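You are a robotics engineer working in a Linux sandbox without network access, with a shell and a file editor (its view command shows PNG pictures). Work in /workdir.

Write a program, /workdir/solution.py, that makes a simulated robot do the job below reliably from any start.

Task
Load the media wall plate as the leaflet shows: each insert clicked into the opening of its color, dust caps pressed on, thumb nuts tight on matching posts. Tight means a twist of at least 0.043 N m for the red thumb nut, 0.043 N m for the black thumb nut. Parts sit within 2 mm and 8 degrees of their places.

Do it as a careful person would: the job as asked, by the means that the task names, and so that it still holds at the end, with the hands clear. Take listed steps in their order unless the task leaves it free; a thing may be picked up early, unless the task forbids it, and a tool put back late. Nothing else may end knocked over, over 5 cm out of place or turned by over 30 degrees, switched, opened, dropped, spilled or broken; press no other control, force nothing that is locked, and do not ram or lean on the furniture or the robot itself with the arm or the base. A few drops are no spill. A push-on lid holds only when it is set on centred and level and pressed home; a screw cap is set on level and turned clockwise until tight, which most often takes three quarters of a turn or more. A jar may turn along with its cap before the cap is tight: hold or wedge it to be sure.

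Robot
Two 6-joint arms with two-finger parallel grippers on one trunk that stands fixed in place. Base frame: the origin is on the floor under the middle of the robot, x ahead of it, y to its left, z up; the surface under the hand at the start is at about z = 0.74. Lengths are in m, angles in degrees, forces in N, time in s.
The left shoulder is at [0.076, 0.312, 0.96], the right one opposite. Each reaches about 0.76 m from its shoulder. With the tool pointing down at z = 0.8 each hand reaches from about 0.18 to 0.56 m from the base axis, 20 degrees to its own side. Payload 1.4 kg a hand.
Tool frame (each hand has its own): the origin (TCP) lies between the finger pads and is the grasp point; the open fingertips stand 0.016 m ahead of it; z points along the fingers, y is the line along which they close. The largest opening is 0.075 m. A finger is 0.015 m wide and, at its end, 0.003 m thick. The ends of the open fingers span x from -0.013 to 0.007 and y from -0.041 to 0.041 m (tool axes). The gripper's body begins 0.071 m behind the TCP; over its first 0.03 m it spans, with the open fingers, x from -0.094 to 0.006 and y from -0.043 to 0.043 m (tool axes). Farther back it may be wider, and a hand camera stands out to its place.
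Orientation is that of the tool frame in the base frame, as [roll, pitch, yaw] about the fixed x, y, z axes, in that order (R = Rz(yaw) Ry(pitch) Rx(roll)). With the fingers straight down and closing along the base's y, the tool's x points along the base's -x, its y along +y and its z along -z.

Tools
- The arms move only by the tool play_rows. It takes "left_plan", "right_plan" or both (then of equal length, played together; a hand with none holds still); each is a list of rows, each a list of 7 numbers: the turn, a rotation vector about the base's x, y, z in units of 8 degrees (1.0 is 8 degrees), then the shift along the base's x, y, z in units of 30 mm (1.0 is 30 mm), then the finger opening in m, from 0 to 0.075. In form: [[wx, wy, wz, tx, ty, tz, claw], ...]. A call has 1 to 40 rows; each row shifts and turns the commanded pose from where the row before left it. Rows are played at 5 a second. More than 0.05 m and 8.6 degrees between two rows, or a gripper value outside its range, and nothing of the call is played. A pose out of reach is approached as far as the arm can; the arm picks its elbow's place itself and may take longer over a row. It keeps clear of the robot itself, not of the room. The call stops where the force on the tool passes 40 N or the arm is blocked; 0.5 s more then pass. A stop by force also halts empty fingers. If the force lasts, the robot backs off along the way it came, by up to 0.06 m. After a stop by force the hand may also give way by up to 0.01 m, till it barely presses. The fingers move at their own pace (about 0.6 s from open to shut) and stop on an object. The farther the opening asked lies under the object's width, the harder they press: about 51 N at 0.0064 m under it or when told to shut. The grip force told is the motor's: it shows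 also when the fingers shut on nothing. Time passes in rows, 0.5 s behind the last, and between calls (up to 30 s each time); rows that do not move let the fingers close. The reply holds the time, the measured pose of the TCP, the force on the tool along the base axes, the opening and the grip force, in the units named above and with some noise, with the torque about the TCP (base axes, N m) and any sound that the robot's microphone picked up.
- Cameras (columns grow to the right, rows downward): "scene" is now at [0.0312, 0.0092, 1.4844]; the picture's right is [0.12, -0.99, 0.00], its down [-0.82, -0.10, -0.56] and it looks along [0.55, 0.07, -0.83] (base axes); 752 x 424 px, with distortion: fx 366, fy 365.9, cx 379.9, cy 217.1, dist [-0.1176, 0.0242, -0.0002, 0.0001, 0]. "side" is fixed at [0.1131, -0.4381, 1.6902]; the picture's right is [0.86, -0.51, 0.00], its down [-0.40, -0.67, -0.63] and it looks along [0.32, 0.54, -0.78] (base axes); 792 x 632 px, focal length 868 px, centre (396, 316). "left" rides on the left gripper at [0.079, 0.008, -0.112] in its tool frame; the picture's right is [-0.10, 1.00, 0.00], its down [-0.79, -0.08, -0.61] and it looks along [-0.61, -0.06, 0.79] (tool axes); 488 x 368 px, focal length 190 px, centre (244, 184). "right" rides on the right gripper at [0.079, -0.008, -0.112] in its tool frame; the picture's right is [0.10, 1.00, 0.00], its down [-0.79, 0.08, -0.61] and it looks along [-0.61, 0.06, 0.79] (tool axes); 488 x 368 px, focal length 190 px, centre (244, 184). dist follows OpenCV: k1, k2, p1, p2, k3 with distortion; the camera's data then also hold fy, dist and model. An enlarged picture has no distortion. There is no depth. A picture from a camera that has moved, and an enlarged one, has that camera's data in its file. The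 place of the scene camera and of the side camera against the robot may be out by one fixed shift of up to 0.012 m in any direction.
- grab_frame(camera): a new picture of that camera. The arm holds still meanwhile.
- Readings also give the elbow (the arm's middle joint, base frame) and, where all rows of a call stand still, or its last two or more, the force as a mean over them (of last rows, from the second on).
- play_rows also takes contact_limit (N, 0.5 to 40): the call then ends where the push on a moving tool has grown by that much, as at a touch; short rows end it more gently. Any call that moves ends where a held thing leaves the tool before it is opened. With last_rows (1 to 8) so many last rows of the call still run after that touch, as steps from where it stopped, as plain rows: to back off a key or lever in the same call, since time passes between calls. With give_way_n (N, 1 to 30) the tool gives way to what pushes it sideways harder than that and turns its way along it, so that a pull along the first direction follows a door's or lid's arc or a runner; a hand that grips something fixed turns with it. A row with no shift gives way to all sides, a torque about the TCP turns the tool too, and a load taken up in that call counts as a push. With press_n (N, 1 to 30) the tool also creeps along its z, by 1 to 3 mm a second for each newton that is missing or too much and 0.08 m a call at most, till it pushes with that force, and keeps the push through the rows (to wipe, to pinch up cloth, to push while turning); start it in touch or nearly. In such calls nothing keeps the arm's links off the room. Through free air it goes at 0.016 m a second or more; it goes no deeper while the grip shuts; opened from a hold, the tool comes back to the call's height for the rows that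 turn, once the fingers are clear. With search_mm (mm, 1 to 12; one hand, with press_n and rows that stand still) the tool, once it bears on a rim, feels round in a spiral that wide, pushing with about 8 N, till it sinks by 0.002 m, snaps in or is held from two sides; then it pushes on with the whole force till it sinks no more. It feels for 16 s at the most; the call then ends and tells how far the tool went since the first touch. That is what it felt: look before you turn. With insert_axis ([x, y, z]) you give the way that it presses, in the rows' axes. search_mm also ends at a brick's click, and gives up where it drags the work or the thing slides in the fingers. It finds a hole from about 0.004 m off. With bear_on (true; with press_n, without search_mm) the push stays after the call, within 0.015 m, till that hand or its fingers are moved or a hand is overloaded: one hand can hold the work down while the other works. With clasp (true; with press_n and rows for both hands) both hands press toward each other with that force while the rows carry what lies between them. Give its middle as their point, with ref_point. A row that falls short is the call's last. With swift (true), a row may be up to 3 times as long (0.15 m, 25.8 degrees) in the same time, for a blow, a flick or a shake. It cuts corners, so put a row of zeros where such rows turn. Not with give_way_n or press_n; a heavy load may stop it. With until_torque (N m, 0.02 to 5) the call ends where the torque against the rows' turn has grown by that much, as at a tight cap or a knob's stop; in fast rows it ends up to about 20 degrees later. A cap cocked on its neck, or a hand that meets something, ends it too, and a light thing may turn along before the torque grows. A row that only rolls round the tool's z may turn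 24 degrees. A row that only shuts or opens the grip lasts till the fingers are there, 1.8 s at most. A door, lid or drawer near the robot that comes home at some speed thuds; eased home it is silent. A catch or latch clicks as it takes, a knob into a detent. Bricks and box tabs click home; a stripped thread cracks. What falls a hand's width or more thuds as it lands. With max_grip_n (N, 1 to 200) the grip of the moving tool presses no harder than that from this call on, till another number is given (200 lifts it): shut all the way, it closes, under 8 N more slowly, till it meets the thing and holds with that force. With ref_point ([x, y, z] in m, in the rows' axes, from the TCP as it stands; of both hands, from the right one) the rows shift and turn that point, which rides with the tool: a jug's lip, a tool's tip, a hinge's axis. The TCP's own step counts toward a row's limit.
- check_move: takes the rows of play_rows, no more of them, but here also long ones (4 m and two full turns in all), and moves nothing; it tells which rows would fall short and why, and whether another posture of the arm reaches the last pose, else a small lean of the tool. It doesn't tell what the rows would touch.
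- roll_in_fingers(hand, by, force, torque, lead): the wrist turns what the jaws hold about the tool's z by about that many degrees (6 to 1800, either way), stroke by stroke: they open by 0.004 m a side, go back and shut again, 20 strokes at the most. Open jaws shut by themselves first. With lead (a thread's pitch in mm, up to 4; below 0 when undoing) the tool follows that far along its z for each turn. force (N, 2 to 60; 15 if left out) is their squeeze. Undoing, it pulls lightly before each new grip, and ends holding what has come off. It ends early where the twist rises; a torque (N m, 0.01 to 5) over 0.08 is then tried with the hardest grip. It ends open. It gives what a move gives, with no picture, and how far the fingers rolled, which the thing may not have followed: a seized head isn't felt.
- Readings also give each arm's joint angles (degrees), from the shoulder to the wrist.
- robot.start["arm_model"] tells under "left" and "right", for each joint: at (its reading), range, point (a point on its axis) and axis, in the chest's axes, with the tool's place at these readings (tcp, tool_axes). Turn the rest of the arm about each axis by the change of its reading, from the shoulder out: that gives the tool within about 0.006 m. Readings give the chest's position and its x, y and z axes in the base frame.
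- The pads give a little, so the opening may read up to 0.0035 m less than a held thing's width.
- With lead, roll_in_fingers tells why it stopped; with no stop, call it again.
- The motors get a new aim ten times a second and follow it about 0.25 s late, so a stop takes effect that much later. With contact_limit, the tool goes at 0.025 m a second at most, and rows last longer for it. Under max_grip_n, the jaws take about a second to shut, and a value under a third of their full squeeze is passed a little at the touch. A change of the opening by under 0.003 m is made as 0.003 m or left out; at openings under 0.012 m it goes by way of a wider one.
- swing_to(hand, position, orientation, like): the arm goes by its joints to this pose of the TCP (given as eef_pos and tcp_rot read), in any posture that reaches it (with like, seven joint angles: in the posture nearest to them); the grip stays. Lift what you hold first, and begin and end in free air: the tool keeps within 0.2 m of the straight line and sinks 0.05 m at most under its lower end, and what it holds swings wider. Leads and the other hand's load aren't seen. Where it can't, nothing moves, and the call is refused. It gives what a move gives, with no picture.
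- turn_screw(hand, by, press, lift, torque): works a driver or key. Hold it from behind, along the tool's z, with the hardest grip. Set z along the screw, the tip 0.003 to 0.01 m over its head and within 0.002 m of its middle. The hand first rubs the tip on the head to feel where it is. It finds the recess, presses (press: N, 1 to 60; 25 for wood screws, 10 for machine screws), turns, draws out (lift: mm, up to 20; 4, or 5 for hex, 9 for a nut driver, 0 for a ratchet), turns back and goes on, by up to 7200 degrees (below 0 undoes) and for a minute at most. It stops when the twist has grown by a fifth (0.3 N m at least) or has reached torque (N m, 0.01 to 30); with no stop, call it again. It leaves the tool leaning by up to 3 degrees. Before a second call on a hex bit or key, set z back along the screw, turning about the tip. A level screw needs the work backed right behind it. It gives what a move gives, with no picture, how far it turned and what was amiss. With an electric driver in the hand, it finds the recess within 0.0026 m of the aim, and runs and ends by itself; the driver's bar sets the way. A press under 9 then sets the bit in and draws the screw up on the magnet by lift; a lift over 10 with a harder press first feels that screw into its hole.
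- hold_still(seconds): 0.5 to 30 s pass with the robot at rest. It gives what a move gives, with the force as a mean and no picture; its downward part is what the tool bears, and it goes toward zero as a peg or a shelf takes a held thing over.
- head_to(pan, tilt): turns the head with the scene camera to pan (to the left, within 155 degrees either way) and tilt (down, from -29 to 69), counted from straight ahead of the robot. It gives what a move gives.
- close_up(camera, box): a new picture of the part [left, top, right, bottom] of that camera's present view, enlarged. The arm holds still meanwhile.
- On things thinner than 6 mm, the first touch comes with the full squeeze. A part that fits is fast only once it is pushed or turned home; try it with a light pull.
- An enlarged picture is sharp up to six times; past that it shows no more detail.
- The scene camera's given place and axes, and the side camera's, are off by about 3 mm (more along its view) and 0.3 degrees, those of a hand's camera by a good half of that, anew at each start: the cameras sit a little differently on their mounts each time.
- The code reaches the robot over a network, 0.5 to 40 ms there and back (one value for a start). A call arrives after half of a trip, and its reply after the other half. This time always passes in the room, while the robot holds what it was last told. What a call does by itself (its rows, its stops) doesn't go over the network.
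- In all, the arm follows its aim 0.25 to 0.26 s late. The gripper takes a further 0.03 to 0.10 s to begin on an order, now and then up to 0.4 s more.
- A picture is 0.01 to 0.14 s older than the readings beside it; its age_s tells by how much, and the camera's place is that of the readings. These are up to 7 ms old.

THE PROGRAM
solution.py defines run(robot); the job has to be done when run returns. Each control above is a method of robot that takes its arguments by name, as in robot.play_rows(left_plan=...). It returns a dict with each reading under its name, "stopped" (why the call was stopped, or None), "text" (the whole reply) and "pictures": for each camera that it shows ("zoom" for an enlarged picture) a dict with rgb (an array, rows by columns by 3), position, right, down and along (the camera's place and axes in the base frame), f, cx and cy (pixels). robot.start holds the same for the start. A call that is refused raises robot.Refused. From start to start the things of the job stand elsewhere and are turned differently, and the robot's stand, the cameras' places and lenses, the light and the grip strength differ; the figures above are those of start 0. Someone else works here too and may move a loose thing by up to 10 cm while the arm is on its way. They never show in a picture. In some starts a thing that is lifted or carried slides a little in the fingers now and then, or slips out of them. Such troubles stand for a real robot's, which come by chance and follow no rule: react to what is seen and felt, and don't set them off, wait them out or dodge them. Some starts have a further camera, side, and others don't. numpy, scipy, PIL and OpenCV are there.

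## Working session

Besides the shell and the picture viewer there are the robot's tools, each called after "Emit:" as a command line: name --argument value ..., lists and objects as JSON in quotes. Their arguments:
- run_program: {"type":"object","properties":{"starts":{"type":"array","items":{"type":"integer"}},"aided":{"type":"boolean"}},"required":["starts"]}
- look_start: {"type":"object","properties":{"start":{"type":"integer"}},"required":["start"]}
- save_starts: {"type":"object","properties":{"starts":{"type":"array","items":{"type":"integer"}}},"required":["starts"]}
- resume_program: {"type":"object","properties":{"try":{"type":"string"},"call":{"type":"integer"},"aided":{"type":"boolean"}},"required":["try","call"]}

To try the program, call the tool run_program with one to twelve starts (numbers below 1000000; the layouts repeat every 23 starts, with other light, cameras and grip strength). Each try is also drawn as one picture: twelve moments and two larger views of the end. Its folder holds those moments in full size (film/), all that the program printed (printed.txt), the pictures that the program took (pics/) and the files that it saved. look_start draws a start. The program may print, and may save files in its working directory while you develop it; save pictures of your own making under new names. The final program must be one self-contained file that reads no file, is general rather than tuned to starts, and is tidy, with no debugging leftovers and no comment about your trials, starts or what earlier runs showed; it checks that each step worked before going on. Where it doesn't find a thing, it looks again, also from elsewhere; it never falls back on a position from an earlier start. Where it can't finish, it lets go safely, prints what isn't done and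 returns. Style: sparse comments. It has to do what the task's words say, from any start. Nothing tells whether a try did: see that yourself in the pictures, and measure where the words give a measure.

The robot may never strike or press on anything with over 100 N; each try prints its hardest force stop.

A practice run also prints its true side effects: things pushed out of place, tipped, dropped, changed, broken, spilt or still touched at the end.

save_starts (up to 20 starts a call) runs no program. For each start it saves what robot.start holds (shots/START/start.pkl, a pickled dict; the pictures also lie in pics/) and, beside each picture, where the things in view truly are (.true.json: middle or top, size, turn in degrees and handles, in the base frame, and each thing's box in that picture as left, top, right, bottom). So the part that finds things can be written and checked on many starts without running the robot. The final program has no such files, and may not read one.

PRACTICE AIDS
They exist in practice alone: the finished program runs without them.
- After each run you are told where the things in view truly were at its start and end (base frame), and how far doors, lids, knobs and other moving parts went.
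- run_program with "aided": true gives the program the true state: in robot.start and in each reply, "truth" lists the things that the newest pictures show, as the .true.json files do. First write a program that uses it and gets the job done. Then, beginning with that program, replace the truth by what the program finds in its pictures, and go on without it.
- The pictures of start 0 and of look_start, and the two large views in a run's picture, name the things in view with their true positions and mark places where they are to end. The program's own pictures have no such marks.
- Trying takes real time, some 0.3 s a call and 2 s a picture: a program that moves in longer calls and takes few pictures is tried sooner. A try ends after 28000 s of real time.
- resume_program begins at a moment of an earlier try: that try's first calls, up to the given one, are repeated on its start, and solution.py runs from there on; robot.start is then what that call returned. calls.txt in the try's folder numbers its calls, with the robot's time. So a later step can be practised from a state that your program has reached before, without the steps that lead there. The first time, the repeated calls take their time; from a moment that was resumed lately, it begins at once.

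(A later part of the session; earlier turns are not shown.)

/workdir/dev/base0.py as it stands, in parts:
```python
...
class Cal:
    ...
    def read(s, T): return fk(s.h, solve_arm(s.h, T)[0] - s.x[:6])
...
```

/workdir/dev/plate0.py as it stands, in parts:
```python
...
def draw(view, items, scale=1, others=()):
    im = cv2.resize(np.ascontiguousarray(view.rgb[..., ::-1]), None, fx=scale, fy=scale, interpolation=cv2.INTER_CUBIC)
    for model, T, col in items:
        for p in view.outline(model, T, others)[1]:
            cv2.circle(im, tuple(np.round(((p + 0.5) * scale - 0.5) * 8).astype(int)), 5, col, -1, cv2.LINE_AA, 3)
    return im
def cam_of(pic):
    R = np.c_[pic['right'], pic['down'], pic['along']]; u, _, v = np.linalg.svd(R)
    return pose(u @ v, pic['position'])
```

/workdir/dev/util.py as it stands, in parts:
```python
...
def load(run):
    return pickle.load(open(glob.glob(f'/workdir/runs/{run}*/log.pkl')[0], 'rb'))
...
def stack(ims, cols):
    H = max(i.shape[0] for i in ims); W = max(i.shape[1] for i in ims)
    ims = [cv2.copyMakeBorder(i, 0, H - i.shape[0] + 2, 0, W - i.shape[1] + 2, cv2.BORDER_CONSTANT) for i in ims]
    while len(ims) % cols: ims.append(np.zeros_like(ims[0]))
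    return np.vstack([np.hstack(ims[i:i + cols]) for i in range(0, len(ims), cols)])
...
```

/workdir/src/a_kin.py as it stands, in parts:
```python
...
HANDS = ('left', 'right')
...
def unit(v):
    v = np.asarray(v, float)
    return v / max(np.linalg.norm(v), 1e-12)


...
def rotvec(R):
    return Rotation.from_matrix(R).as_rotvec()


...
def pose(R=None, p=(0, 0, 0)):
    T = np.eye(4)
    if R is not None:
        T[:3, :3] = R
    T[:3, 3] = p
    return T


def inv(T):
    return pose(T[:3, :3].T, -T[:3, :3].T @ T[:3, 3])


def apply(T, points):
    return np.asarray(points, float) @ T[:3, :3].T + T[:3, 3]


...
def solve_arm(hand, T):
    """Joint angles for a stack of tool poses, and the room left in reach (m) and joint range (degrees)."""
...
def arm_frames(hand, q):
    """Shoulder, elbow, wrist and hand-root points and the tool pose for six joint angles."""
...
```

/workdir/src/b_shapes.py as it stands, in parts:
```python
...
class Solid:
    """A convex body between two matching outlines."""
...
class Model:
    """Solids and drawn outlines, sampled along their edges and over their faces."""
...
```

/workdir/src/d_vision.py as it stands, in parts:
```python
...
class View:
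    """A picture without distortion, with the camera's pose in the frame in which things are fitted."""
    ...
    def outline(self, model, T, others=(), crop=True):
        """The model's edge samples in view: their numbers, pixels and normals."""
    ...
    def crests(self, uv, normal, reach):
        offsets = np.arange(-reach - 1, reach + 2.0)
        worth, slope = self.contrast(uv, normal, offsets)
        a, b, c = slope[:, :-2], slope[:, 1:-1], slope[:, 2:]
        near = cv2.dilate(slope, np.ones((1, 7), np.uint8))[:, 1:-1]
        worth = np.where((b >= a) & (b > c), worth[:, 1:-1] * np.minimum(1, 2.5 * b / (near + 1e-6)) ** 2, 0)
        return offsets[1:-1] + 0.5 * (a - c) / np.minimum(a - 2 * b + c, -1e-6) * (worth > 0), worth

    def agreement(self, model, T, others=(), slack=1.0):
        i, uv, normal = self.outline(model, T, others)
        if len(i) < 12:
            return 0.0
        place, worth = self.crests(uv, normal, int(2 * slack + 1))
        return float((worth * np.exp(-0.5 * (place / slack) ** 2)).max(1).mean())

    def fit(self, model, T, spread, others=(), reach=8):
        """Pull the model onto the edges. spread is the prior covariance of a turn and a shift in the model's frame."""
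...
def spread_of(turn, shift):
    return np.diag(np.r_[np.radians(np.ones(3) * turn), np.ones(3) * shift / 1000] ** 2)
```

View /workdir/start0/pics/000_scene.png

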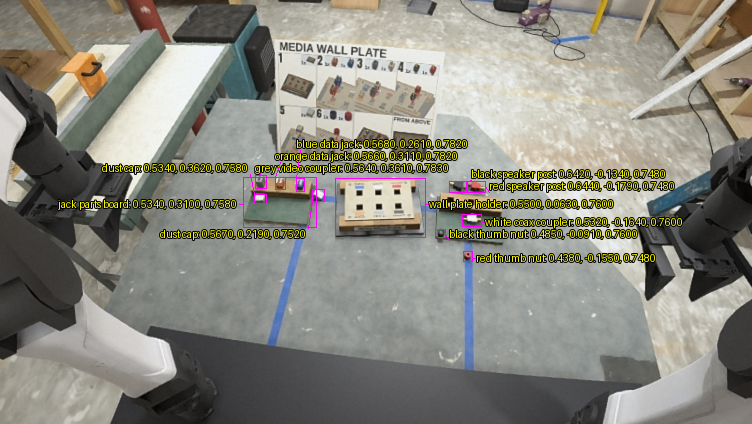

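View /workdir/start0/pics/000_side.png

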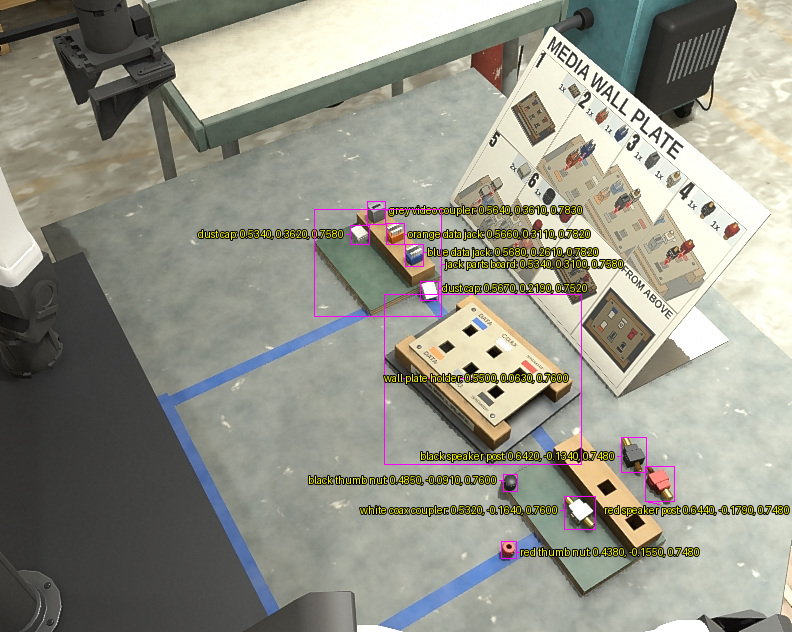

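```bash
cd /workdir && cat > /tmp/k.py <<'E'
exec(open('/workdir/dev/util.py').read())
def jac(h,q):
    T=arm_frames(h,q)[1]; J=[]
    for i in range(6):
        d=np.zeros(6); d[i]=0.01
        T2=arm_frames(h,q+d)[1]
        J.append(np.r_[T2[:3,3]-T[:3,3], rotvec(T2[:3,:3]@T[:3,:3].T)]/np.radians(0.01))
    return np.array(J).T
for run in ('009_start5','009_start9'):
    data=pickle.load(open(f'runs/{run}/data.pkl','rb'))
    h='right'
    if run.endswith('5'):
        r=data[3][-1]; print({k:v for k,v in r.items() if k!='pictures'})
    for pi in (0,1):
        L=[];Tq=[]
        for e in data:
            if e[0]!='pulse' or e[1]!=pi: continue
            r=e[6]; T=pose(Rotation.from_euler('xyz', r[h + '_tcp_rot'], degrees=True).as_matrix(), r[h + '_eef_pos'])
            q=solve_arm(h,T)[0]; w=np.r_[r[h+'_ft_force'],r[h+'_torque']]
            L.append(np.radians(q-e[3])); Tq.append(jac(h,q).T@w)
        L=np.array(L);Tq=np.array(Tq)
        for j in range(6):
            A=np.c_[L[:,j],np.ones(len(L))]; x=np.linalg.lstsq(A,Tq[:,j],rcond=None)[0]
            print(run,pi,j,x,'res',np.std(A@x-Tq[:,j]).round(3),'sdL',np.degrees(L[:,j].std()).round(2),'sdT',Tq[:,j].std().round(3))
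    for e in data:
        if e[0]=='press':
            r=e[3]; T=pose(Rotation.from_euler('xyz', r[h + '_tcp_rot'], degrees=True).as_matrix(), r[h + '_eef_pos'])
            q=solve_arm(h,T)[0]; w=np.r_[r.get(h+'_mean force',r[h+'_ft_force']),r[h+'_torque']]
            print(np.round(q-e[1],2), np.round(jac(h,q).T@w,2), np.round(w[:3],1), r['stopped'] is not None)
E
python3 /tmp/k.py
```

```text
{'stopped': None, 'text': "t: 8.8\nleft_eef_pos: [0.2792, 0.4373, 0.9655]\nleft_tcp_rot: [-179.5, -1.5, -179.3]\nleft_ft_force: [0.4, 0.6, -1.1]\nleft_torque: [0.04, -0.01, 0.01]\nleft_finger_gap: 0.0749\nleft_grip_force: 0.1\nleft_joint angles: [-27.5, 6.9, 0.0, 100.8, 73.8, 90.3, -26.8]\nleft_elbow: [0.106, 0.3239, 1.222]\nright_eef_pos: [0.5432, -0.0185, 0.8953]\nright_tcp_rot: [179.9, 39.2, -173.2]\nright_ft_force: [1.4, 1.1, 0.5]\nright_torque: [0.0, 0.0, 0.01]\nright_finger_gap: 0.0749\nright_grip_force: 0.1\nright_joint angles: [33.5, 43.6, 0.0, 69.2, 31.1, 106.5, 21.3]\nright_elbow: [0.2279, -0.189, 1.1513]\nright joints allow a turn about the tool's z of: [90.0, -140.0]\nchest position: [-0.0001, 0.0002, 0.96]\nchest axes: [[1.0, 0.0, 0.0], [0.0, 1.0, 0.0], [0.0, 0.0, 1.0]]\nhead pan, tilt: [-3.4, 56.7]", 't': 8.8, 'left_eef_pos': [0.2792, 0.4373, 0.9655], 'left_tcp_rot': [-179.5, -1.5, -179.3], 'left_ft_force': [0.4, 0.6, -1.1], 'left_torque': [0.04, -0.01, 0.01], 'left_finger_gap': 0.0749, 'left_grip_force': 0.1, 'left_joint angles': [-27.5, 6.9, 0.0, 100.8, 73.8, 90.3, -26.8], 'left_elbow': [0.106, 0.3239, 1.222], 'right_eef_pos': [0.5432, -0.0185, 0.8953], 'right_tcp_rot': [179.9, 39.2, -173.2], 'right_ft_force': [1.4, 1.1, 0.5], 'right_torque': [0.0, 0.0, 0.01], 'right_finger_gap': 0.0749, 'right_grip_force': 0.1, 'right_joint angles': [33.5, 43.6, 0.0, 69.2, 31.1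, 106.5, 21.3], 'right_elbow': [0.2279, -0.189, 1.1513], "right joints allow a turn about the tool's z of": [90.0, -140.0], 'chest position': [-0.0001, 0.0002, 0.96], 'chest axes': [[1.0, 0.0, 0.0], [0.0, 1.0, 0.0], [0.0, 0.0, 1.0]], 'head pan, tilt': [-3.4, 56.7], 'truth': [{'name': 'wall plate holder', 'centre': [0.544, -0.019, 0.76], 'size': [0.21, 0.16, 0.04], 'yaw': -85.0, 'tilt': 0, 'foot_top_z': [0.74, 0.78]}, {'name': 'grey video coupler', 'centre': [0.58, 0.247, 0.783], 'size': [0.017, 0.021, 0.033], 'yaw': -102.0, 'tilt': 0, 'foot_top_z': [0.767, 0.8]}, {'name': 'orange data jack', 'centre': [0.569, 0.198, 0.782], 'size': [0.017, 0.021, 0.031], 'yaw': -102.0, 'tilt': 0, 'foot_top_z': [0.767, 0.798]}, {'name': 'blue data jack', 'centre': [0.559, 0.149, 0.782], 'size': [0.017, 0.021, 0.031], 'yaw': -102.0, 'tilt': 0, 'foot_top_z': [0.767, 0.798]}, {'name': 'black speaker post', 'centre': [0.526, -0.222, 0.76], 'size': [0.017, 0.021, 0.047], 'yaw': -75.0, 'tilt': 90, 'foot_top_z': [0.752, 0.769]}, {'name': 'white coax coupler', 'centre': [0.505, -0.164, 0.751], 'size': [0.017, 0.021, 0.044], 'yaw': 85.0, 'tilt': 109, 'foot_top_z': [0.736, 0.767]}, {'name': 'red speaker post', 'centre': [0.615, -0.275, 0.748], 'size': [0.017, 0.021, 0.047], 'yaw': 92.0, 'tilt': 90, 'foot_top_z': [0.74, 0.757]}, {'name': 'dust cap', 'centre': [0.604, 0.141, 0.746], 'size': [0.018, 0.023, 0.012], 'yaw': -144.0, 'tilt': 0, 'foot_top_z': [0.74, 0.752]}, {'name': 'dust cap', 'centre': [0.502, 0.182, 0.758], 'size': [0.018, 0.023, 0.012], 'yaw': -102.0, 'tilt': 0, 'foot_top_z': [0.752, 0.764]}, {'name': 'red thumb nut', 'centre': [0.482, -0.214, 0.76], 'size': [0.016, 0.016, 0.016], 'yaw': 8.0, 'tilt': 0, 'foot_top_z': [0.752, 0.768]}, {'name': 'black thumb nut', 'centre': [0.51, -0.29,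 0.76], 'size': [0.016, 0.016, 0.016], 'yaw': -90.0, 'tilt': 0, 'foot_top_z': [0.752, 0.768]}, {'name': 'jack parts board', 'centre': [0.538, 0.205, 0.758], 'size': [0.16, 0.12, 0.036], 'yaw': -102.0, 'tilt': 0, 'foot_top_z': [0.74, 0.776]}, {'name': 'post parts board', 'centre': [0.54, -0.26, 0.758], 'size': [0.16, 0.12, 0.036], 'yaw': -90.0, 'tilt': 0, 'foot_top_z': [0.74, 0.776]}, {'name': 'wall plate leaflet', 'centre': [0.803, 0.067, 0.873], 'size': [0.42, 0.193, 0.265], 'yaw': -90.0, 'tilt': 0, 'foot_top_z': [0.74, 1.005]}]}
009_start5 0 0 [-19.5396  -0.0725] res 0.255 sdL 0.08 sdT 0.256
009_start5 0 1 [-8.2505  0.0307] res 0.361 sdL 0.52 sdT 0.369
009_start5 0 2 [16.1672 -0.0484] res 0.461 sdL 0.56 sdT 0.487
009_start5 0 3 [-0.8984 -0.0494] res 0.32 sdL 0.26 sdT 0.32
009_start5 0 4 [0.4246 0.0151] res 0.081 sdL 0.2 sdT 0.081
009_start5 0 5 [-1.9084  0.0033] res 0.044 sdL 0.11 sdT 0.044
009_start5 1 0 [-22.1435   0.0417] res 0.205 sdL 0.11 sdT 0.209
009_start5 1 1 [2.4866 0.032 ] res 0.21 sdL 0.56 sdT 0.211
009_start5 1 2 [17.7662  0.026 ] res 0.276 sdL 0.61 sdT 0.334
009_start5 1 3 [1.1688 0.0034] res 0.204 sdL 0.29 sdT 0.204
009_start5 1 4 [-1.3887 -0.0097] res 0.103 sdL 0.23 sdT 0.103
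009_start5 1 5 [ 3.775  -0.0011] res 0.04 sdL 0.13 sdT 0.041
[ 0.58 -1.38 -0.65  1.25 -0.91  0.75] [ 0.2  -0.34 -0.21 -0.04 -0.15  0.01] [-0.2  0.2  1. ] False
[ 0.58 -1.49 -0.48  1.84 -0.89  0.7 ] [ 0.45 -1.59 -0.66 -0.1  -0.12  0.01] [-1.6  0.1  4.5] False
[ 0.59 -2.65 -0.6   3.11 -0.88  0.71] [ 0.57 -3.17 -0.81  0.08 -0.11  0.05] [-4.2 -1.3  9.7] False
[ 0.6  -3.93 -0.59  4.39 -0.88  0.71] [ 0.9  -4.92 -1.14  0.19 -0.17  0.08] [-6.9 -2.3 15.3] False
[ 0.64 -5.24 -0.59  5.69 -0.91  0.66] [ 0.9  -6.32 -0.92  0.58 -0.11  0.02] [-10.   -4.5  20.5] False
[ 0.64 -6.54 -0.52  6.92 -0.93  0.5 ] [ 1.34 -8.35 -1.5   0.56 -0.19  0.02] [-12.5  -5.2  26.6] False
[ 0.69 -7.42 -0.47  8.19 -0.82  0.45] [  1.74 -10.18  -1.67   0.74  -0.27   0.04] [-15.6  -6.3  32.7] False
[  0.69 -10.02  -0.52  10.28  -0.61   0.03] [  1.51 -11.5   -2.25   0.53  -0.04  -0.04] [-16.8  -7.8  35.6] True
[  0.77 -11.43  -0.24  11.42  -0.56   0.1 ] [ 0.12 -2.32 -0.54  0.1   0.01 -0.04] [-2.7 -1.7  7.2] False
[  0.79 -12.84   0.05  12.55  -0.55   0.11] [ 0.11 -4.31 -0.95  0.19  0.13 -0.08] [-5.1 -3.4 13.4] False
[  2.06 -13.08   0.65  12.5   -0.54   1.29] [ 1.28 -6.3  -0.92  0.56 -0.23  0.04] [-10.5  -3.8  20.4] False
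[  2.37 -13.37   1.15  12.72  -3.18   1.97] [ 2.11 -5.14 -0.24  0.79 -0.78  0.23] [-11.5  -2.   17.4] False
[  0.78 -11.29  -0.03  11.58  -3.88   0.46] [ 0.92 -4.04 -0.64  0.34 -0.33  0.  ] [-6.6 -2.3 12.9] False
[ 0.21 -9.34 -1.02 10.39 -2.   -0.47] [-0.07 -0.19 -0.27 -0.11  0.01 -0.04] [0.6 0.1 0.3] False
[ 0.22 -7.37 -1.67  8.77 -2.1  -0.6 ] [-0.03  0.03 -0.3  -0.19 -0.06 -0.  ] [ 1.   0.5 -0.6] False
[ 0.1  -5.93 -2.14  8.45 -2.22 -0.66] [ 0.    0.21 -0.3  -0.26 -0.02 -0.02] [ 1.2  0.9 -1.3] False
009_start9 0 0 [-23.4733   0.0027] res 0.301 sdL 0.07 sdT 0.302
009_start9 0 1 [-1.4531  0.0139] res 0.368 sdL 0.42 sdT 0.368
009_start9 0 2 [18.7703 -0.0393] res 0.41 sdL 0.57 sdT 0.45
009_start9 0 3 [ 7.8514 -0.0416] res 0.291 sdL 0.21 sdT 0.293
009_start9 0 4 [ 4.0441 -0.0086] res 0.091 sdL 0.34 sdT 0.094
009_start9 0 5 [3.3744 0.0044] res 0.035 sdL 0.15 sdT 0.036
009_start9 1 0 [16.1696 -0.0234] res 0.181 sdL 0.08 sdT 0.183
009_start9 1 1 [ 1.3651 -0.0006] res 0.195 sdL 0.69 sdT 0.196
009_start9 1 2 [25.2767 -0.0759] res 0.254 sdL 0.44 sdT 0.319
009_start9 1 3 [-4.3272 -0.051 ] res 0.184 sdL 0.19 sdT 0.184
009_start9 1 4 [-0.2847  0.0022] res 0.081 sdL 0.41 sdT 0.081
009_start9 1 5 [0.0439 0.0127] res 0.044 sdL 0.15 sdT 0.044
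[ 0.38 -1.08 -0.86  1.59 -0.92  0.83] [ 0.09 -0.29 -0.13 -0.   -0.04  0.  ] [-0.3  0.   0.9] False
[ 0.4  -1.49 -0.78  1.81 -0.88  0.83] [ 0.1  -0.45 -0.38 -0.15 -0.04 -0.02] [0.2 0.3 1. ] False
[ 0.35 -1.63 -0.79  1.84 -0.98  0.76] [ 0.12 -0.46 -0.42 -0.16 -0.05 -0.01] [0.3 0.5 1. ] False
[ 0.39 -2.54 -0.75  2.64 -0.84  0.78] [ 0.5  -2.58 -0.58  0.07 -0.11  0.03] [-3.6 -1.2  8. ] False
[ 0.39 -3.87 -0.72  3.94 -0.84  0.78] [ 0.71 -4.41 -0.75  0.28 -0.13  0.04] [-6.6 -2.7 14.1] False
[ 0.41 -5.2  -0.67  5.21 -0.88  0.71] [ 0.85 -6.46 -1.07  0.38 -0.08  0.03] [-9.6 -4.4 20.6] False
[ 0.42 -6.47 -0.67  6.49 -0.84  0.64] [ 1.02 -8.31 -1.15  0.61 -0.09  0.06] [-12.8  -6.1  26.8] False
[ 0.49 -7.51 -0.54  7.75 -0.7   0.6 ] [ 1.38 -9.88 -0.98  0.94 -0.12  0.01] [-16.3  -7.7  32.6] False
[  0.54 -10.    -0.34   9.78  -0.13   0.1 ] [  1.76 -11.52  -1.98   0.52  -0.07  -0.05] [-17.5  -7.6  36. ] True
[  0.45 -11.47  -0.    10.9   -0.18   0.02] [ 0.24 -2.23 -0.29  0.21  0.01  0.01] [-3.5 -1.7  7.3] False
[  1.71 -11.69   0.41  11.01  -0.57   1.36] [ 1.09 -4.84 -0.2   0.63 -0.24  0.09] [-9.6 -3.6 16.3] False
[  2.24 -11.96   0.79  11.41  -2.92   2.07] [ 1.96 -4.53  0.08  0.81 -0.7   0.2 ] [-11.   -2.   15.8] False
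[ 0.55 -9.94 -0.25 10.17 -3.67  0.48] [ 0.99 -2.46  0.09  0.45 -0.39  0.08] [-6.  -1.5  8.6] False
[-0.   -7.95 -1.09  8.73 -1.65 -0.3 ] [-0.09  0.01 -0.1  -0.07  0.03 -0.07] [ 0.5 -0.1 -0.2] False
[ 0.08 -6.06 -1.78  8.02 -1.59 -0.23] [-0.11  0.32 -0.19 -0.18  0.02  0.01] [ 1.2  0.6 -1.4] False
[ 0.07 -6.12 -2.11  8.14 -1.64 -0.29] [-0.13  0.25 -0.2  -0.21  0.02  0.  ] [ 1.2  0.5 -1.3] False
```

```bash
cd /workdir
cat > /tmp/f.py <<'E'
exec(open('/workdir/dev/util.py').read())
ims=[]
for run in ('007_start0','007_start2'):
    log=load(run)
    for e in log:
        if e[1]=='fingers' and e[0]=='close_up':
            p=e[3]['pictures']['zoom']; h=e[2]['camera']
            print(run,h,e[2]['box'],round(p['f']),e[3].get(h+'_finger_gap'))
            if (run=='007_start0')==(h=='right'): ims.append(np.ascontiguousarray(p['rgb'][...,::-1]))
cv2.imwrite('/tmp/a.png',stack(ims,4))
E
python3 /tmp/f.py
```

```text
007_start0 left [146, 101, 342, 248] 474 None
007_start0 left [183, 128, 305, 220] 762 None
007_start0 left [203, 144, 285, 205] 1133 None
007_start0 left [203, 144, 285, 205] 1133 None
007_start0 right [146, 101, 341, 248] 477 None
007_start0 right [182, 128, 304, 220] 762 None
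007_start0 right [203, 144, 284, 205] 1147 None
007_start0 right [203, 144, 284, 205] 1147 None
007_start2 left [146, 102, 341, 249] 477 None
007_start2 left [182, 130, 304, 222] 762 None
007_start2 left [203, 145, 284, 206] 1147 None
007_start2 left [203, 145, 284, 206] 1147 None
007_start2 right [145, 101, 341, 248] 474 None
007_start2 right [182, 128, 304, 220] 762 None
007_start2 right [202, 144, 284, 205] 1133 None
007_start2 right [202, 144, 284, 205] 1133 None
```

View /tmp/a.png

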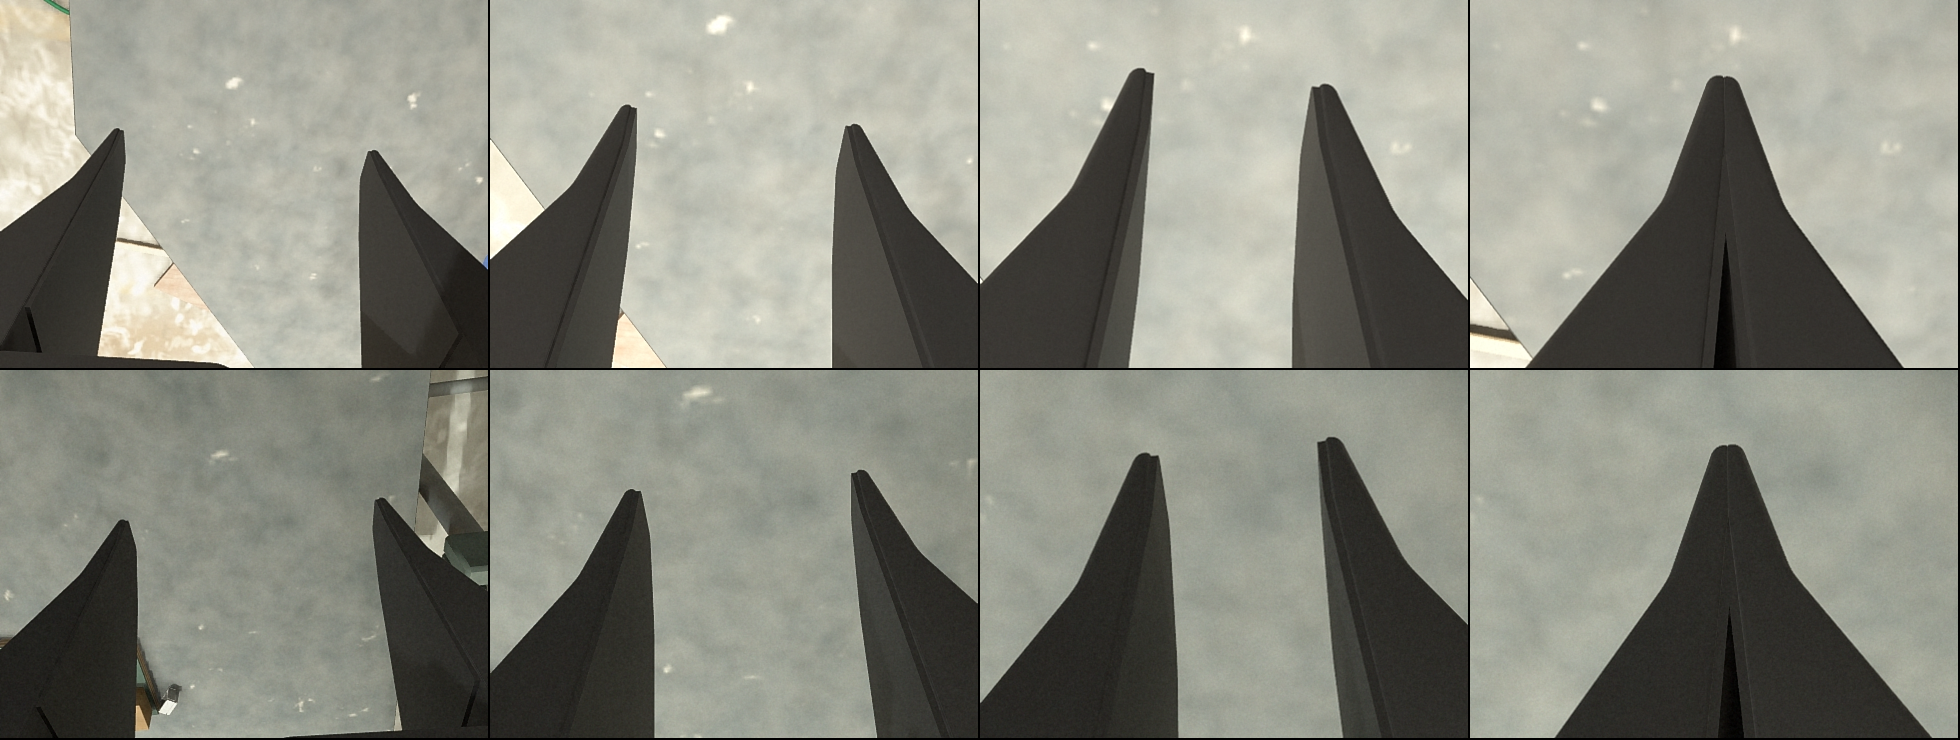

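```bash
cd /workdir && cat dev/dims.py; cat > dev/fing.py <<'E'
exec(open('/workdir/dev/util.py').read())
def finger_model(d, gap):
    secs=[(16,d['a0'],d['b0'],d['t0'],0),(d['z1'],d['a1'],d['b'],d['t1'],d['i1']),(d['z2'],d['a2'],d['b'],d['t2'],d['i2']),(-40,d['a3'],d['b'],d['t3'],d['i3'])]
    solids=[]
    for s in (-1,1):
        rings=[np.array([[a,s*(gap/2+i),z],[b,s*(gap/2+i),z],[b,s*(gap/2+t),z],[a,s*(gap/2+i+1.0),z]])/1000 for z,a,b,t,i in secs]
        solids+=[Solid(u,v,'finger',round_=True,edges='outline') for u,v in zip(rings,rings[1:])]
    return Model(solids,step=0.0015,spots=0.05)
D=dict(a0=1,b0=5,t0=2,z1=9,a1=-8,b=6,t1=3.2,i1=0,z2=-9,a2=-22,t2=6.5,i2=0.3,a3=-55,t3=18,i3=1.5)
obs=[]
for run in ('007_start0','007_start1','007_start2','007_start11'):
    log=load(run); gap={}
    for e in log:
        for h in HANDS:
            if h+'_finger_gap' in e[3]: gap[h]=e[3][h+'_finger_gap']*1000
        if e[1]=='fingers' and e[0]=='close_up':
            p=e[3]['pictures']['zoom']; h=e[2]['camera']
            obs.append((run,h,gap[h],View(p,inv(e[4][h])@cam_of(p))))
if __name__=='__main__':
    ims=[]
    for run,h,gap,v in obs:
        M=finger_model(D,gap); T,I=v.fit(M,np.eye(4),spread_of(0.2,2),reach=16)
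        print(run,h,round(gap,1),(T[:3,3]*1000).round(1),round(v.agreement(M,T),2))
        if run=='007_start0': ims.append(draw(v,[(M,T,(0,255,0))]))
    cv2.imwrite('/tmp/a.png',stack(ims,4))
E
python3 dev/fing.py
```

```text
def refine_dims(build, d, keys, obs, rounds=4, width=4, spread=None, damp=0.02):
    """obs: list of [view, T, others]; refines dims jointly with poses."""
    d = dict(d); spread = spread_of(3, 5) if spread is None else spread
    for it in range(rounds):
        d0 = {k: (v + 1.3e-3 * (1 + i % 7) / 7 if k in keys else v) for i, (k, v) in enumerate(d.items())}
        M = build(d0); dP = []
        for k in keys:
            M2 = build({**d0, k: d0[k] + 1e-5})
            dP.append((M2.at - M.at) / 1e-5 if M2.at.shape == M.at.shape else 0 * M.at)
        dP = np.array(dP); A = np.eye(len(keys)) * damp; B = np.zeros(len(keys)); sc = []
        for o in obs:
            view, T, others = o[:3]
            T, _ = view.fit(M, T, spread, others, reach=4); o[1] = T
            i, uv, n = view.outline(M, T, others)
            if len(i) < 12: continue
            wd = max(2, width - it)
            place, worth = view.crests(uv, n, wd)
            w = worth * np.exp(-0.5 * (place / (0.5 * wd)) ** 2); tot = w.sum(1); aim = (w * place).sum(1) / (tot + 1e-9); wt = tot / (tot + 0.25) * min(1, 100 / len(i))
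            C = inv(view.camera) @ T; p = apply(C, M.at[i])
            pull = np.c_[n, -(n * p[:, :2]).sum(1) / p[:, 2]] * (view.f / p[:, 2:]) @ C[:3, :3]
            J = np.c_[np.cross(M.at[i], pull), pull]; K = (dP[:, i] * pull).sum(2).T
            H = np.linalg.inv(J.T @ (J * wt[:, None]) + np.linalg.inv(spread)); JK = J.T @ (K * wt[:, None])
            A += K.T @ (K * wt[:, None]) - JK.T @ H @ JK; B += K.T @ (wt * aim) - JK.T @ H @ (J.T @ (wt * aim))
            sc.append(view.agreement(M, T, others))
        s = np.linalg.solve(A, B)
        for k, v in zip(keys, s): d[k] = round(float(d[k] + v), 2)
        print(it, round(np.mean(sc), 3), {k: d[k] for k in keys})
    return d
007_start0 left 75.0 [ 1.4  0.8 -0.2] 0.34
007_start0 left 40.0 [ 2.   0.9 -1.3] 0.36
007_start0 left 19.9 [ 2.1  0.8 -0.7] 0.25
007_start0 left 0.0 [-0.   0.7 -0.9] 0.4
007_start0 right 75.0 [1.1 0.3 1. ] 0.29
007_start0 right 40.0 [0.9 0.3 2.2] 0.26
007_start0 right 19.9 [1.5 0.2 1.6] 0.31
007_start0 right 0.0 [-0.2  0.4 -0.9] 0.36
007_start1 left 75.0 [-3.1  1.6 -0.5] 0.35
007_start1 left 39.9 [-2.3  1.5 -1.4] 0.36
007_start1 left 20.1 [-0.6  1.1 -1.8] 0.21
007_start1 left 0.0 [-1.2  0.6 -1.5] 0.19
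007_start1 right 75.0 [-2.2  1.1  0.5] 0.33
007_start1 right 39.9 [-1.2  1.  -1.4] 0.37
007_start1 right 20.1 [-1.3  1.1 -0.6] 0.28
007_start1 right 0.0 [-2.8  1.2 -1.8] 0.36
007_start2 left 75.1 [1.1 1.8 2.3] 0.26
007_start2 left 40.1 [1.3 1.7 0.4] 0.3
007_start2 left 20.1 [ 0.6  1.2 -0.3] 0.23
007_start2 left 0.0 [-0.1  1.9 -1.1] 0.37
007_start2 right 75.1 [-0.5  0.5  1.9] 0.24
007_start2 right 40.1 [ 0.8  0.4 -1.8] 0.33
007_start2 right 20.1 [ 0.6  0.6 -0.9] 0.27
007_start2 right 0.0 [-1.3  0.7 -1.2] 0.37
007_start11 left 75.0 [-0.5  0.3  1.9] 0.27
007_start11 left 40.1 [-0.5  0.5  2.1] 0.32
007_start11 left 19.9 [0.  0.6 1.5] 0.33
007_start11 left 0.0 [-2.1  0.4 -1.2] 0.35
007_start11 right 75.0 [ 2.6 -0.3  1.8] 0.25
007_start11 right 40.1 [ 2.5 -0.5  2.3] 0.29
007_start11 right 19.9 [ 1.8 -0.6  1.5] 0.24
007_start11 right 0.0 [ 0.8 -0.3 -0.3] 0.33
```

View /tmp/a.png

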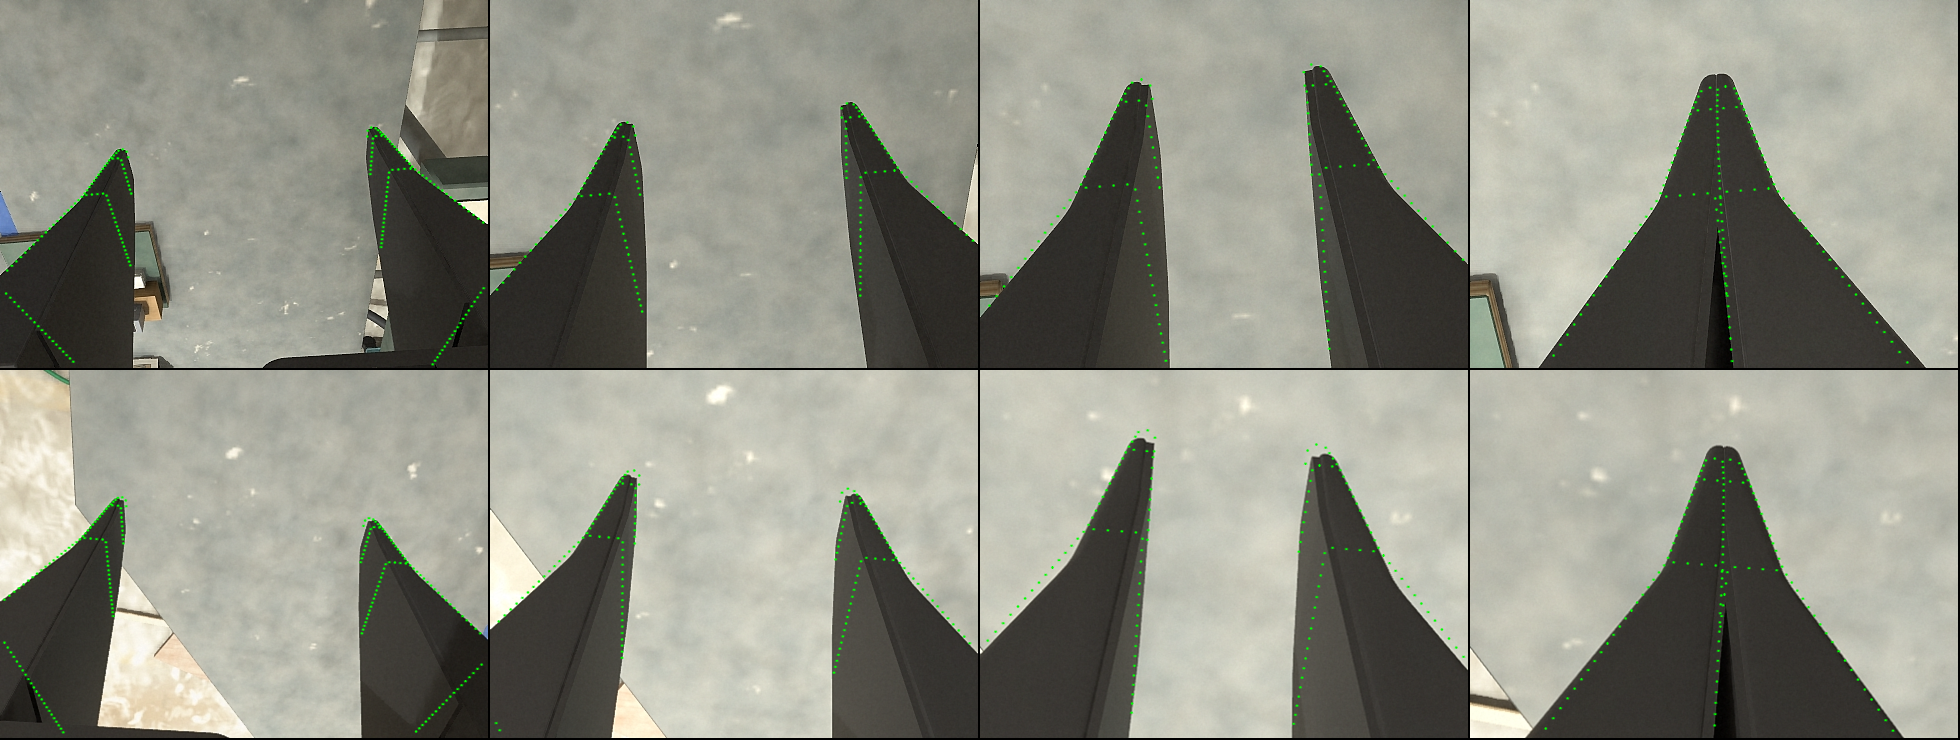

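```bash
cd /workdir && cat >> src/b_shapes.py <<'E'


class Wire:
    """Lines that are always in view."""

    def __init__(self, lines, samples=14):
        steps = (np.arange(samples)[:, None] + 0.5) / samples
        pairs = [(a, b) for line in lines for a, b in zip(line, line[1:])]
        self.at = np.vstack([a + (b - a) * (0.15 + 0.7 * steps) for a, b in pairs])
        self.way = np.repeat([unit(b - a) for a, b in pairs], samples, axis=0)

    def edges_seen(self, eye):
        return np.arange(len(self.at))
E
cat > dev/fing2.py <<'E'
exec(open('/workdir/dev/fing.py').read().split("if __name__")[0])
def wire(d,gap):
    return Wire([np.array([[d['x0'],s*(gap/2+0.6),16],[d['x0'],s*(gap/2+2.0),16]])/1000 for s in (-1,1)]+[np.array([[6,s*(gap/2+t),z] for t,z in ((d['t0'],12),(d['t1'],d['z1']),(d['t2'],-34))])/1000 for s in (-1,1)])
d=dict(x0=5,t0=3.0,t1=6.8,z1=-11,t2=15); keys=list(d)
hands=sorted({o[:2] for o in obs}); off={k:np.zeros(3) for k in hands}
for it,wd in enumerate((12,10,8,6,4,3,2,2,2)):
    n=len(keys)+3*len(hands); A=np.diag([0.01]*len(keys)+[1/1.0**2]*3*len(hands)); B=np.r_[np.zeros(len(keys)),-np.concatenate([off[k] for k in hands])]; sc=[]
    for run,h,gap,v in obs:
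        M=wire(d,gap); T=pose(None,off[run,h]/1000)
        dP=np.array([(wire({**d,k:d[k]+1e-3},gap).at-M.at)/1e-3 for k in keys])
        i,uv,nn=v.outline(M,T); place,worth=v.crests(uv,nn,wd)
        w=worth*np.exp(-0.5*(place/(0.6*wd))**2); tot=w.sum(1); aim=(w*place).sum(1)/(tot+1e-9); wt=tot/(tot+0.25)*0.3
        C=inv(v.camera)@T; p=apply(C,M.at[i]); pull=np.c_[nn,-(nn*p[:,:2]).sum(1)/p[:,2]]*(v.f/p[:,2:])@C[:3,:3]
        J=np.zeros((len(i),n)); J[:,:len(keys)]=(dP[:,i]*pull).sum(2).T; j=len(keys)+3*hands.index((run,h)); J[:,j:j+3]=pull/1000
        A+=J.T@(J*wt[:,None]); B+=J.T@(wt*aim); sc.append(np.sqrt((wt*aim**2).sum()/wt.sum()))
    s=np.linalg.solve(A,B)
    for k,x in zip(keys,s): d[k]=round(d[k]+x,3)
    for j,k in enumerate(hands): off[k]=off[k]+s[len(keys)+3*j:][:3]
    print(d,np.mean(sc).round(2))
ims=[]
for run,h,gap,v in obs:
    M=wire(d,gap); T,I=v.fit(M,np.eye(4),spread_of(0.2,2),reach=24 if gap<50 else 16)
    print(run,h,round(gap,1),off[run,h].round(1),(T[:3,3]*1000).round(1),round(v.agreement(M,T),2))
    if run=='007_start0': ims.append(draw(v,[(M,T,(0,255,0))]))
cv2.imwrite('/tmp/a.png',stack(ims,4))
E
python3 dev/fing2.py
```

```text
{'x0': np.float64(4.173), 't0': np.float64(2.235), 't1': np.float64(6.611), 'z1': np.float64(-13.235), 't2': np.float64(14.551)} 4.51
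{'x0': np.float64(3.471), 't0': np.float64(1.819), 't1': np.float64(6.565), 'z1': np.float64(-14.806), 't2': np.float64(14.31)} 2.93
{'x0': np.float64(3.062), 't0': np.float64(1.695), 't1': np.float64(6.513), 'z1': np.float64(-15.382), 't2': np.float64(14.118)} 2.12
{'x0': np.float64(2.964), 't0': np.float64(1.677), 't1': np.float64(6.542), 'z1': np.float64(-15.609), 't2': np.float64(14.088)} 1.86
{'x0': np.float64(2.953), 't0': np.float64(1.662), 't1': np.float64(6.451), 'z1': np.float64(-15.344), 't2': np.float64(14.014)} 1.72
{'x0': np.float64(2.998), 't0': np.float64(1.625), 't1': np.float64(6.288), 'z1': np.float64(-15.15), 't2': np.float64(13.98)} 1.46
{'x0': np.float64(2.908), 't0': np.float64(1.464), 't1': np.float64(6.347), 'z1': np.float64(-15.76), 't2': np.float64(13.937)} 1.08
{'x0': np.float64(2.944), 't0': np.float64(1.454), 't1': np.float64(6.382), 'z1': np.float64(-15.842), 't2': np.float64(13.965)} 1.0
{'x0': np.float64(2.934), 't0': np.float64(1.449), 't1': np.float64(6.4), 'z1': np.float64(-15.93), 't2': np.float64(13.949)} 0.94
007_start0 left 75.0 [3.3 1.  0.1] [2.7 0.9 0.8] 0.83
007_start0 left 40.0 [3.3 1.  0.1] [ 3.9  1.  -1. ] 0.84
007_start0 left 19.9 [3.3 1.  0.1] [2.6 0.1 1. ] 0.45
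007_start0 left 0.0 [3.3 1.  0.1] [2.7 1.  1. ] 0.79
007_start0 right 75.0 [ 3.6 -0.1 -0.9] [ 3.   0.1 -0. ] 0.81
007_start0 right 40.0 [ 3.6 -0.1 -0.9] [ 4.2 -0.1 -2. ] 0.84
007_start0 right 19.9 [ 3.6 -0.1 -0.9] [ 6.7 -0.4 -5.9] 0.76
007_start0 right 0.0 [ 3.6 -0.1 -0.9] [2.8 0.  0.4] 0.78
007_start1 left 75.0 [-0.6  1.   2.4] [-1.8  1.6  1.1] 0.79
007_start1 left 39.9 [-0.6  1.   2.4] [-0.2  1.6 -1. ] 0.85
007_start1 left 20.1 [-0.6  1.   2.4] [ 1.9  1.8 -4.3] 0.81
007_start1 left 0.0 [-0.6  1.   2.4] [-1.3  1.6  0.6] 0.76
007_start1 right 75.0 [0.1 0.9 0.3] [-0.8  1.   1.6] 0.76
007_start1 right 39.9 [0.1 0.9 0.3] [ 0.8  0.8 -0.7] 0.85
007_start1 right 20.1 [0.1 0.9 0.3] [ 2.7  0.6 -3.8] 0.77
007_start1 right 0.0 [0.1 0.9 0.3] [-0.2  0.9  0.8] 0.75
007_start2 left 75.1 [1.3 0.9 3.3] [0.4 0.1 4.3] 0.45
007_start2 left 40.1 [1.3 0.9 3.3] [-0.1 -0.2  3.1] 0.35
007_start2 left 20.1 [1.3 0.9 3.3] [-2.6 -0.9  5.7] 0.29
007_start2 left 0.0 [1.3 0.9 3.3] [ 3.2  2.2 -0.3] 0.76
007_start2 right 75.1 [ 2.2  0.2 -0.7] [ 1.7  0.2 -0. ] 0.77
007_start2 right 40.1 [ 2.2  0.2 -0.7] [ 3.   0.2 -2. ] 0.84
007_start2 right 20.1 [ 2.2  0.2 -0.7] [ 5.3 -0.1 -5.5] 0.79
007_start2 right 0.0 [ 2.2  0.2 -0.7] [ 2.   0.3 -0.3] 0.77
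007_start11 left 75.0 [ 2.5  0.8 -2.4] [ 2.1  0.6 -1.9] 0.7
007_start11 left 40.1 [ 2.5  0.8 -2.4] [ 3.3  0.8 -3.7] 0.83
007_start11 left 19.9 [ 2.5  0.8 -2.4] [ 5.9  1.2 -7.8] 0.75
007_start11 left 0.0 [ 2.5  0.8 -2.4] [ 1.3  0.7 -0.4] 0.77
007_start11 right 75.0 [ 5.3 -0.8 -1.8] [ 4.9 -0.6 -1.2] 0.73
007_start11 right 40.1 [ 5.3 -0.8 -1.8] [ 5.9 -0.9 -2.9] 0.83
007_start11 right 19.9 [ 5.3 -0.8 -1.8] [-0.8  2.4  5.8] 0.28
007_start11 right 0.0 [ 5.3 -0.8 -1.8] [ 4.3 -0.8  0.1] 0.73
```

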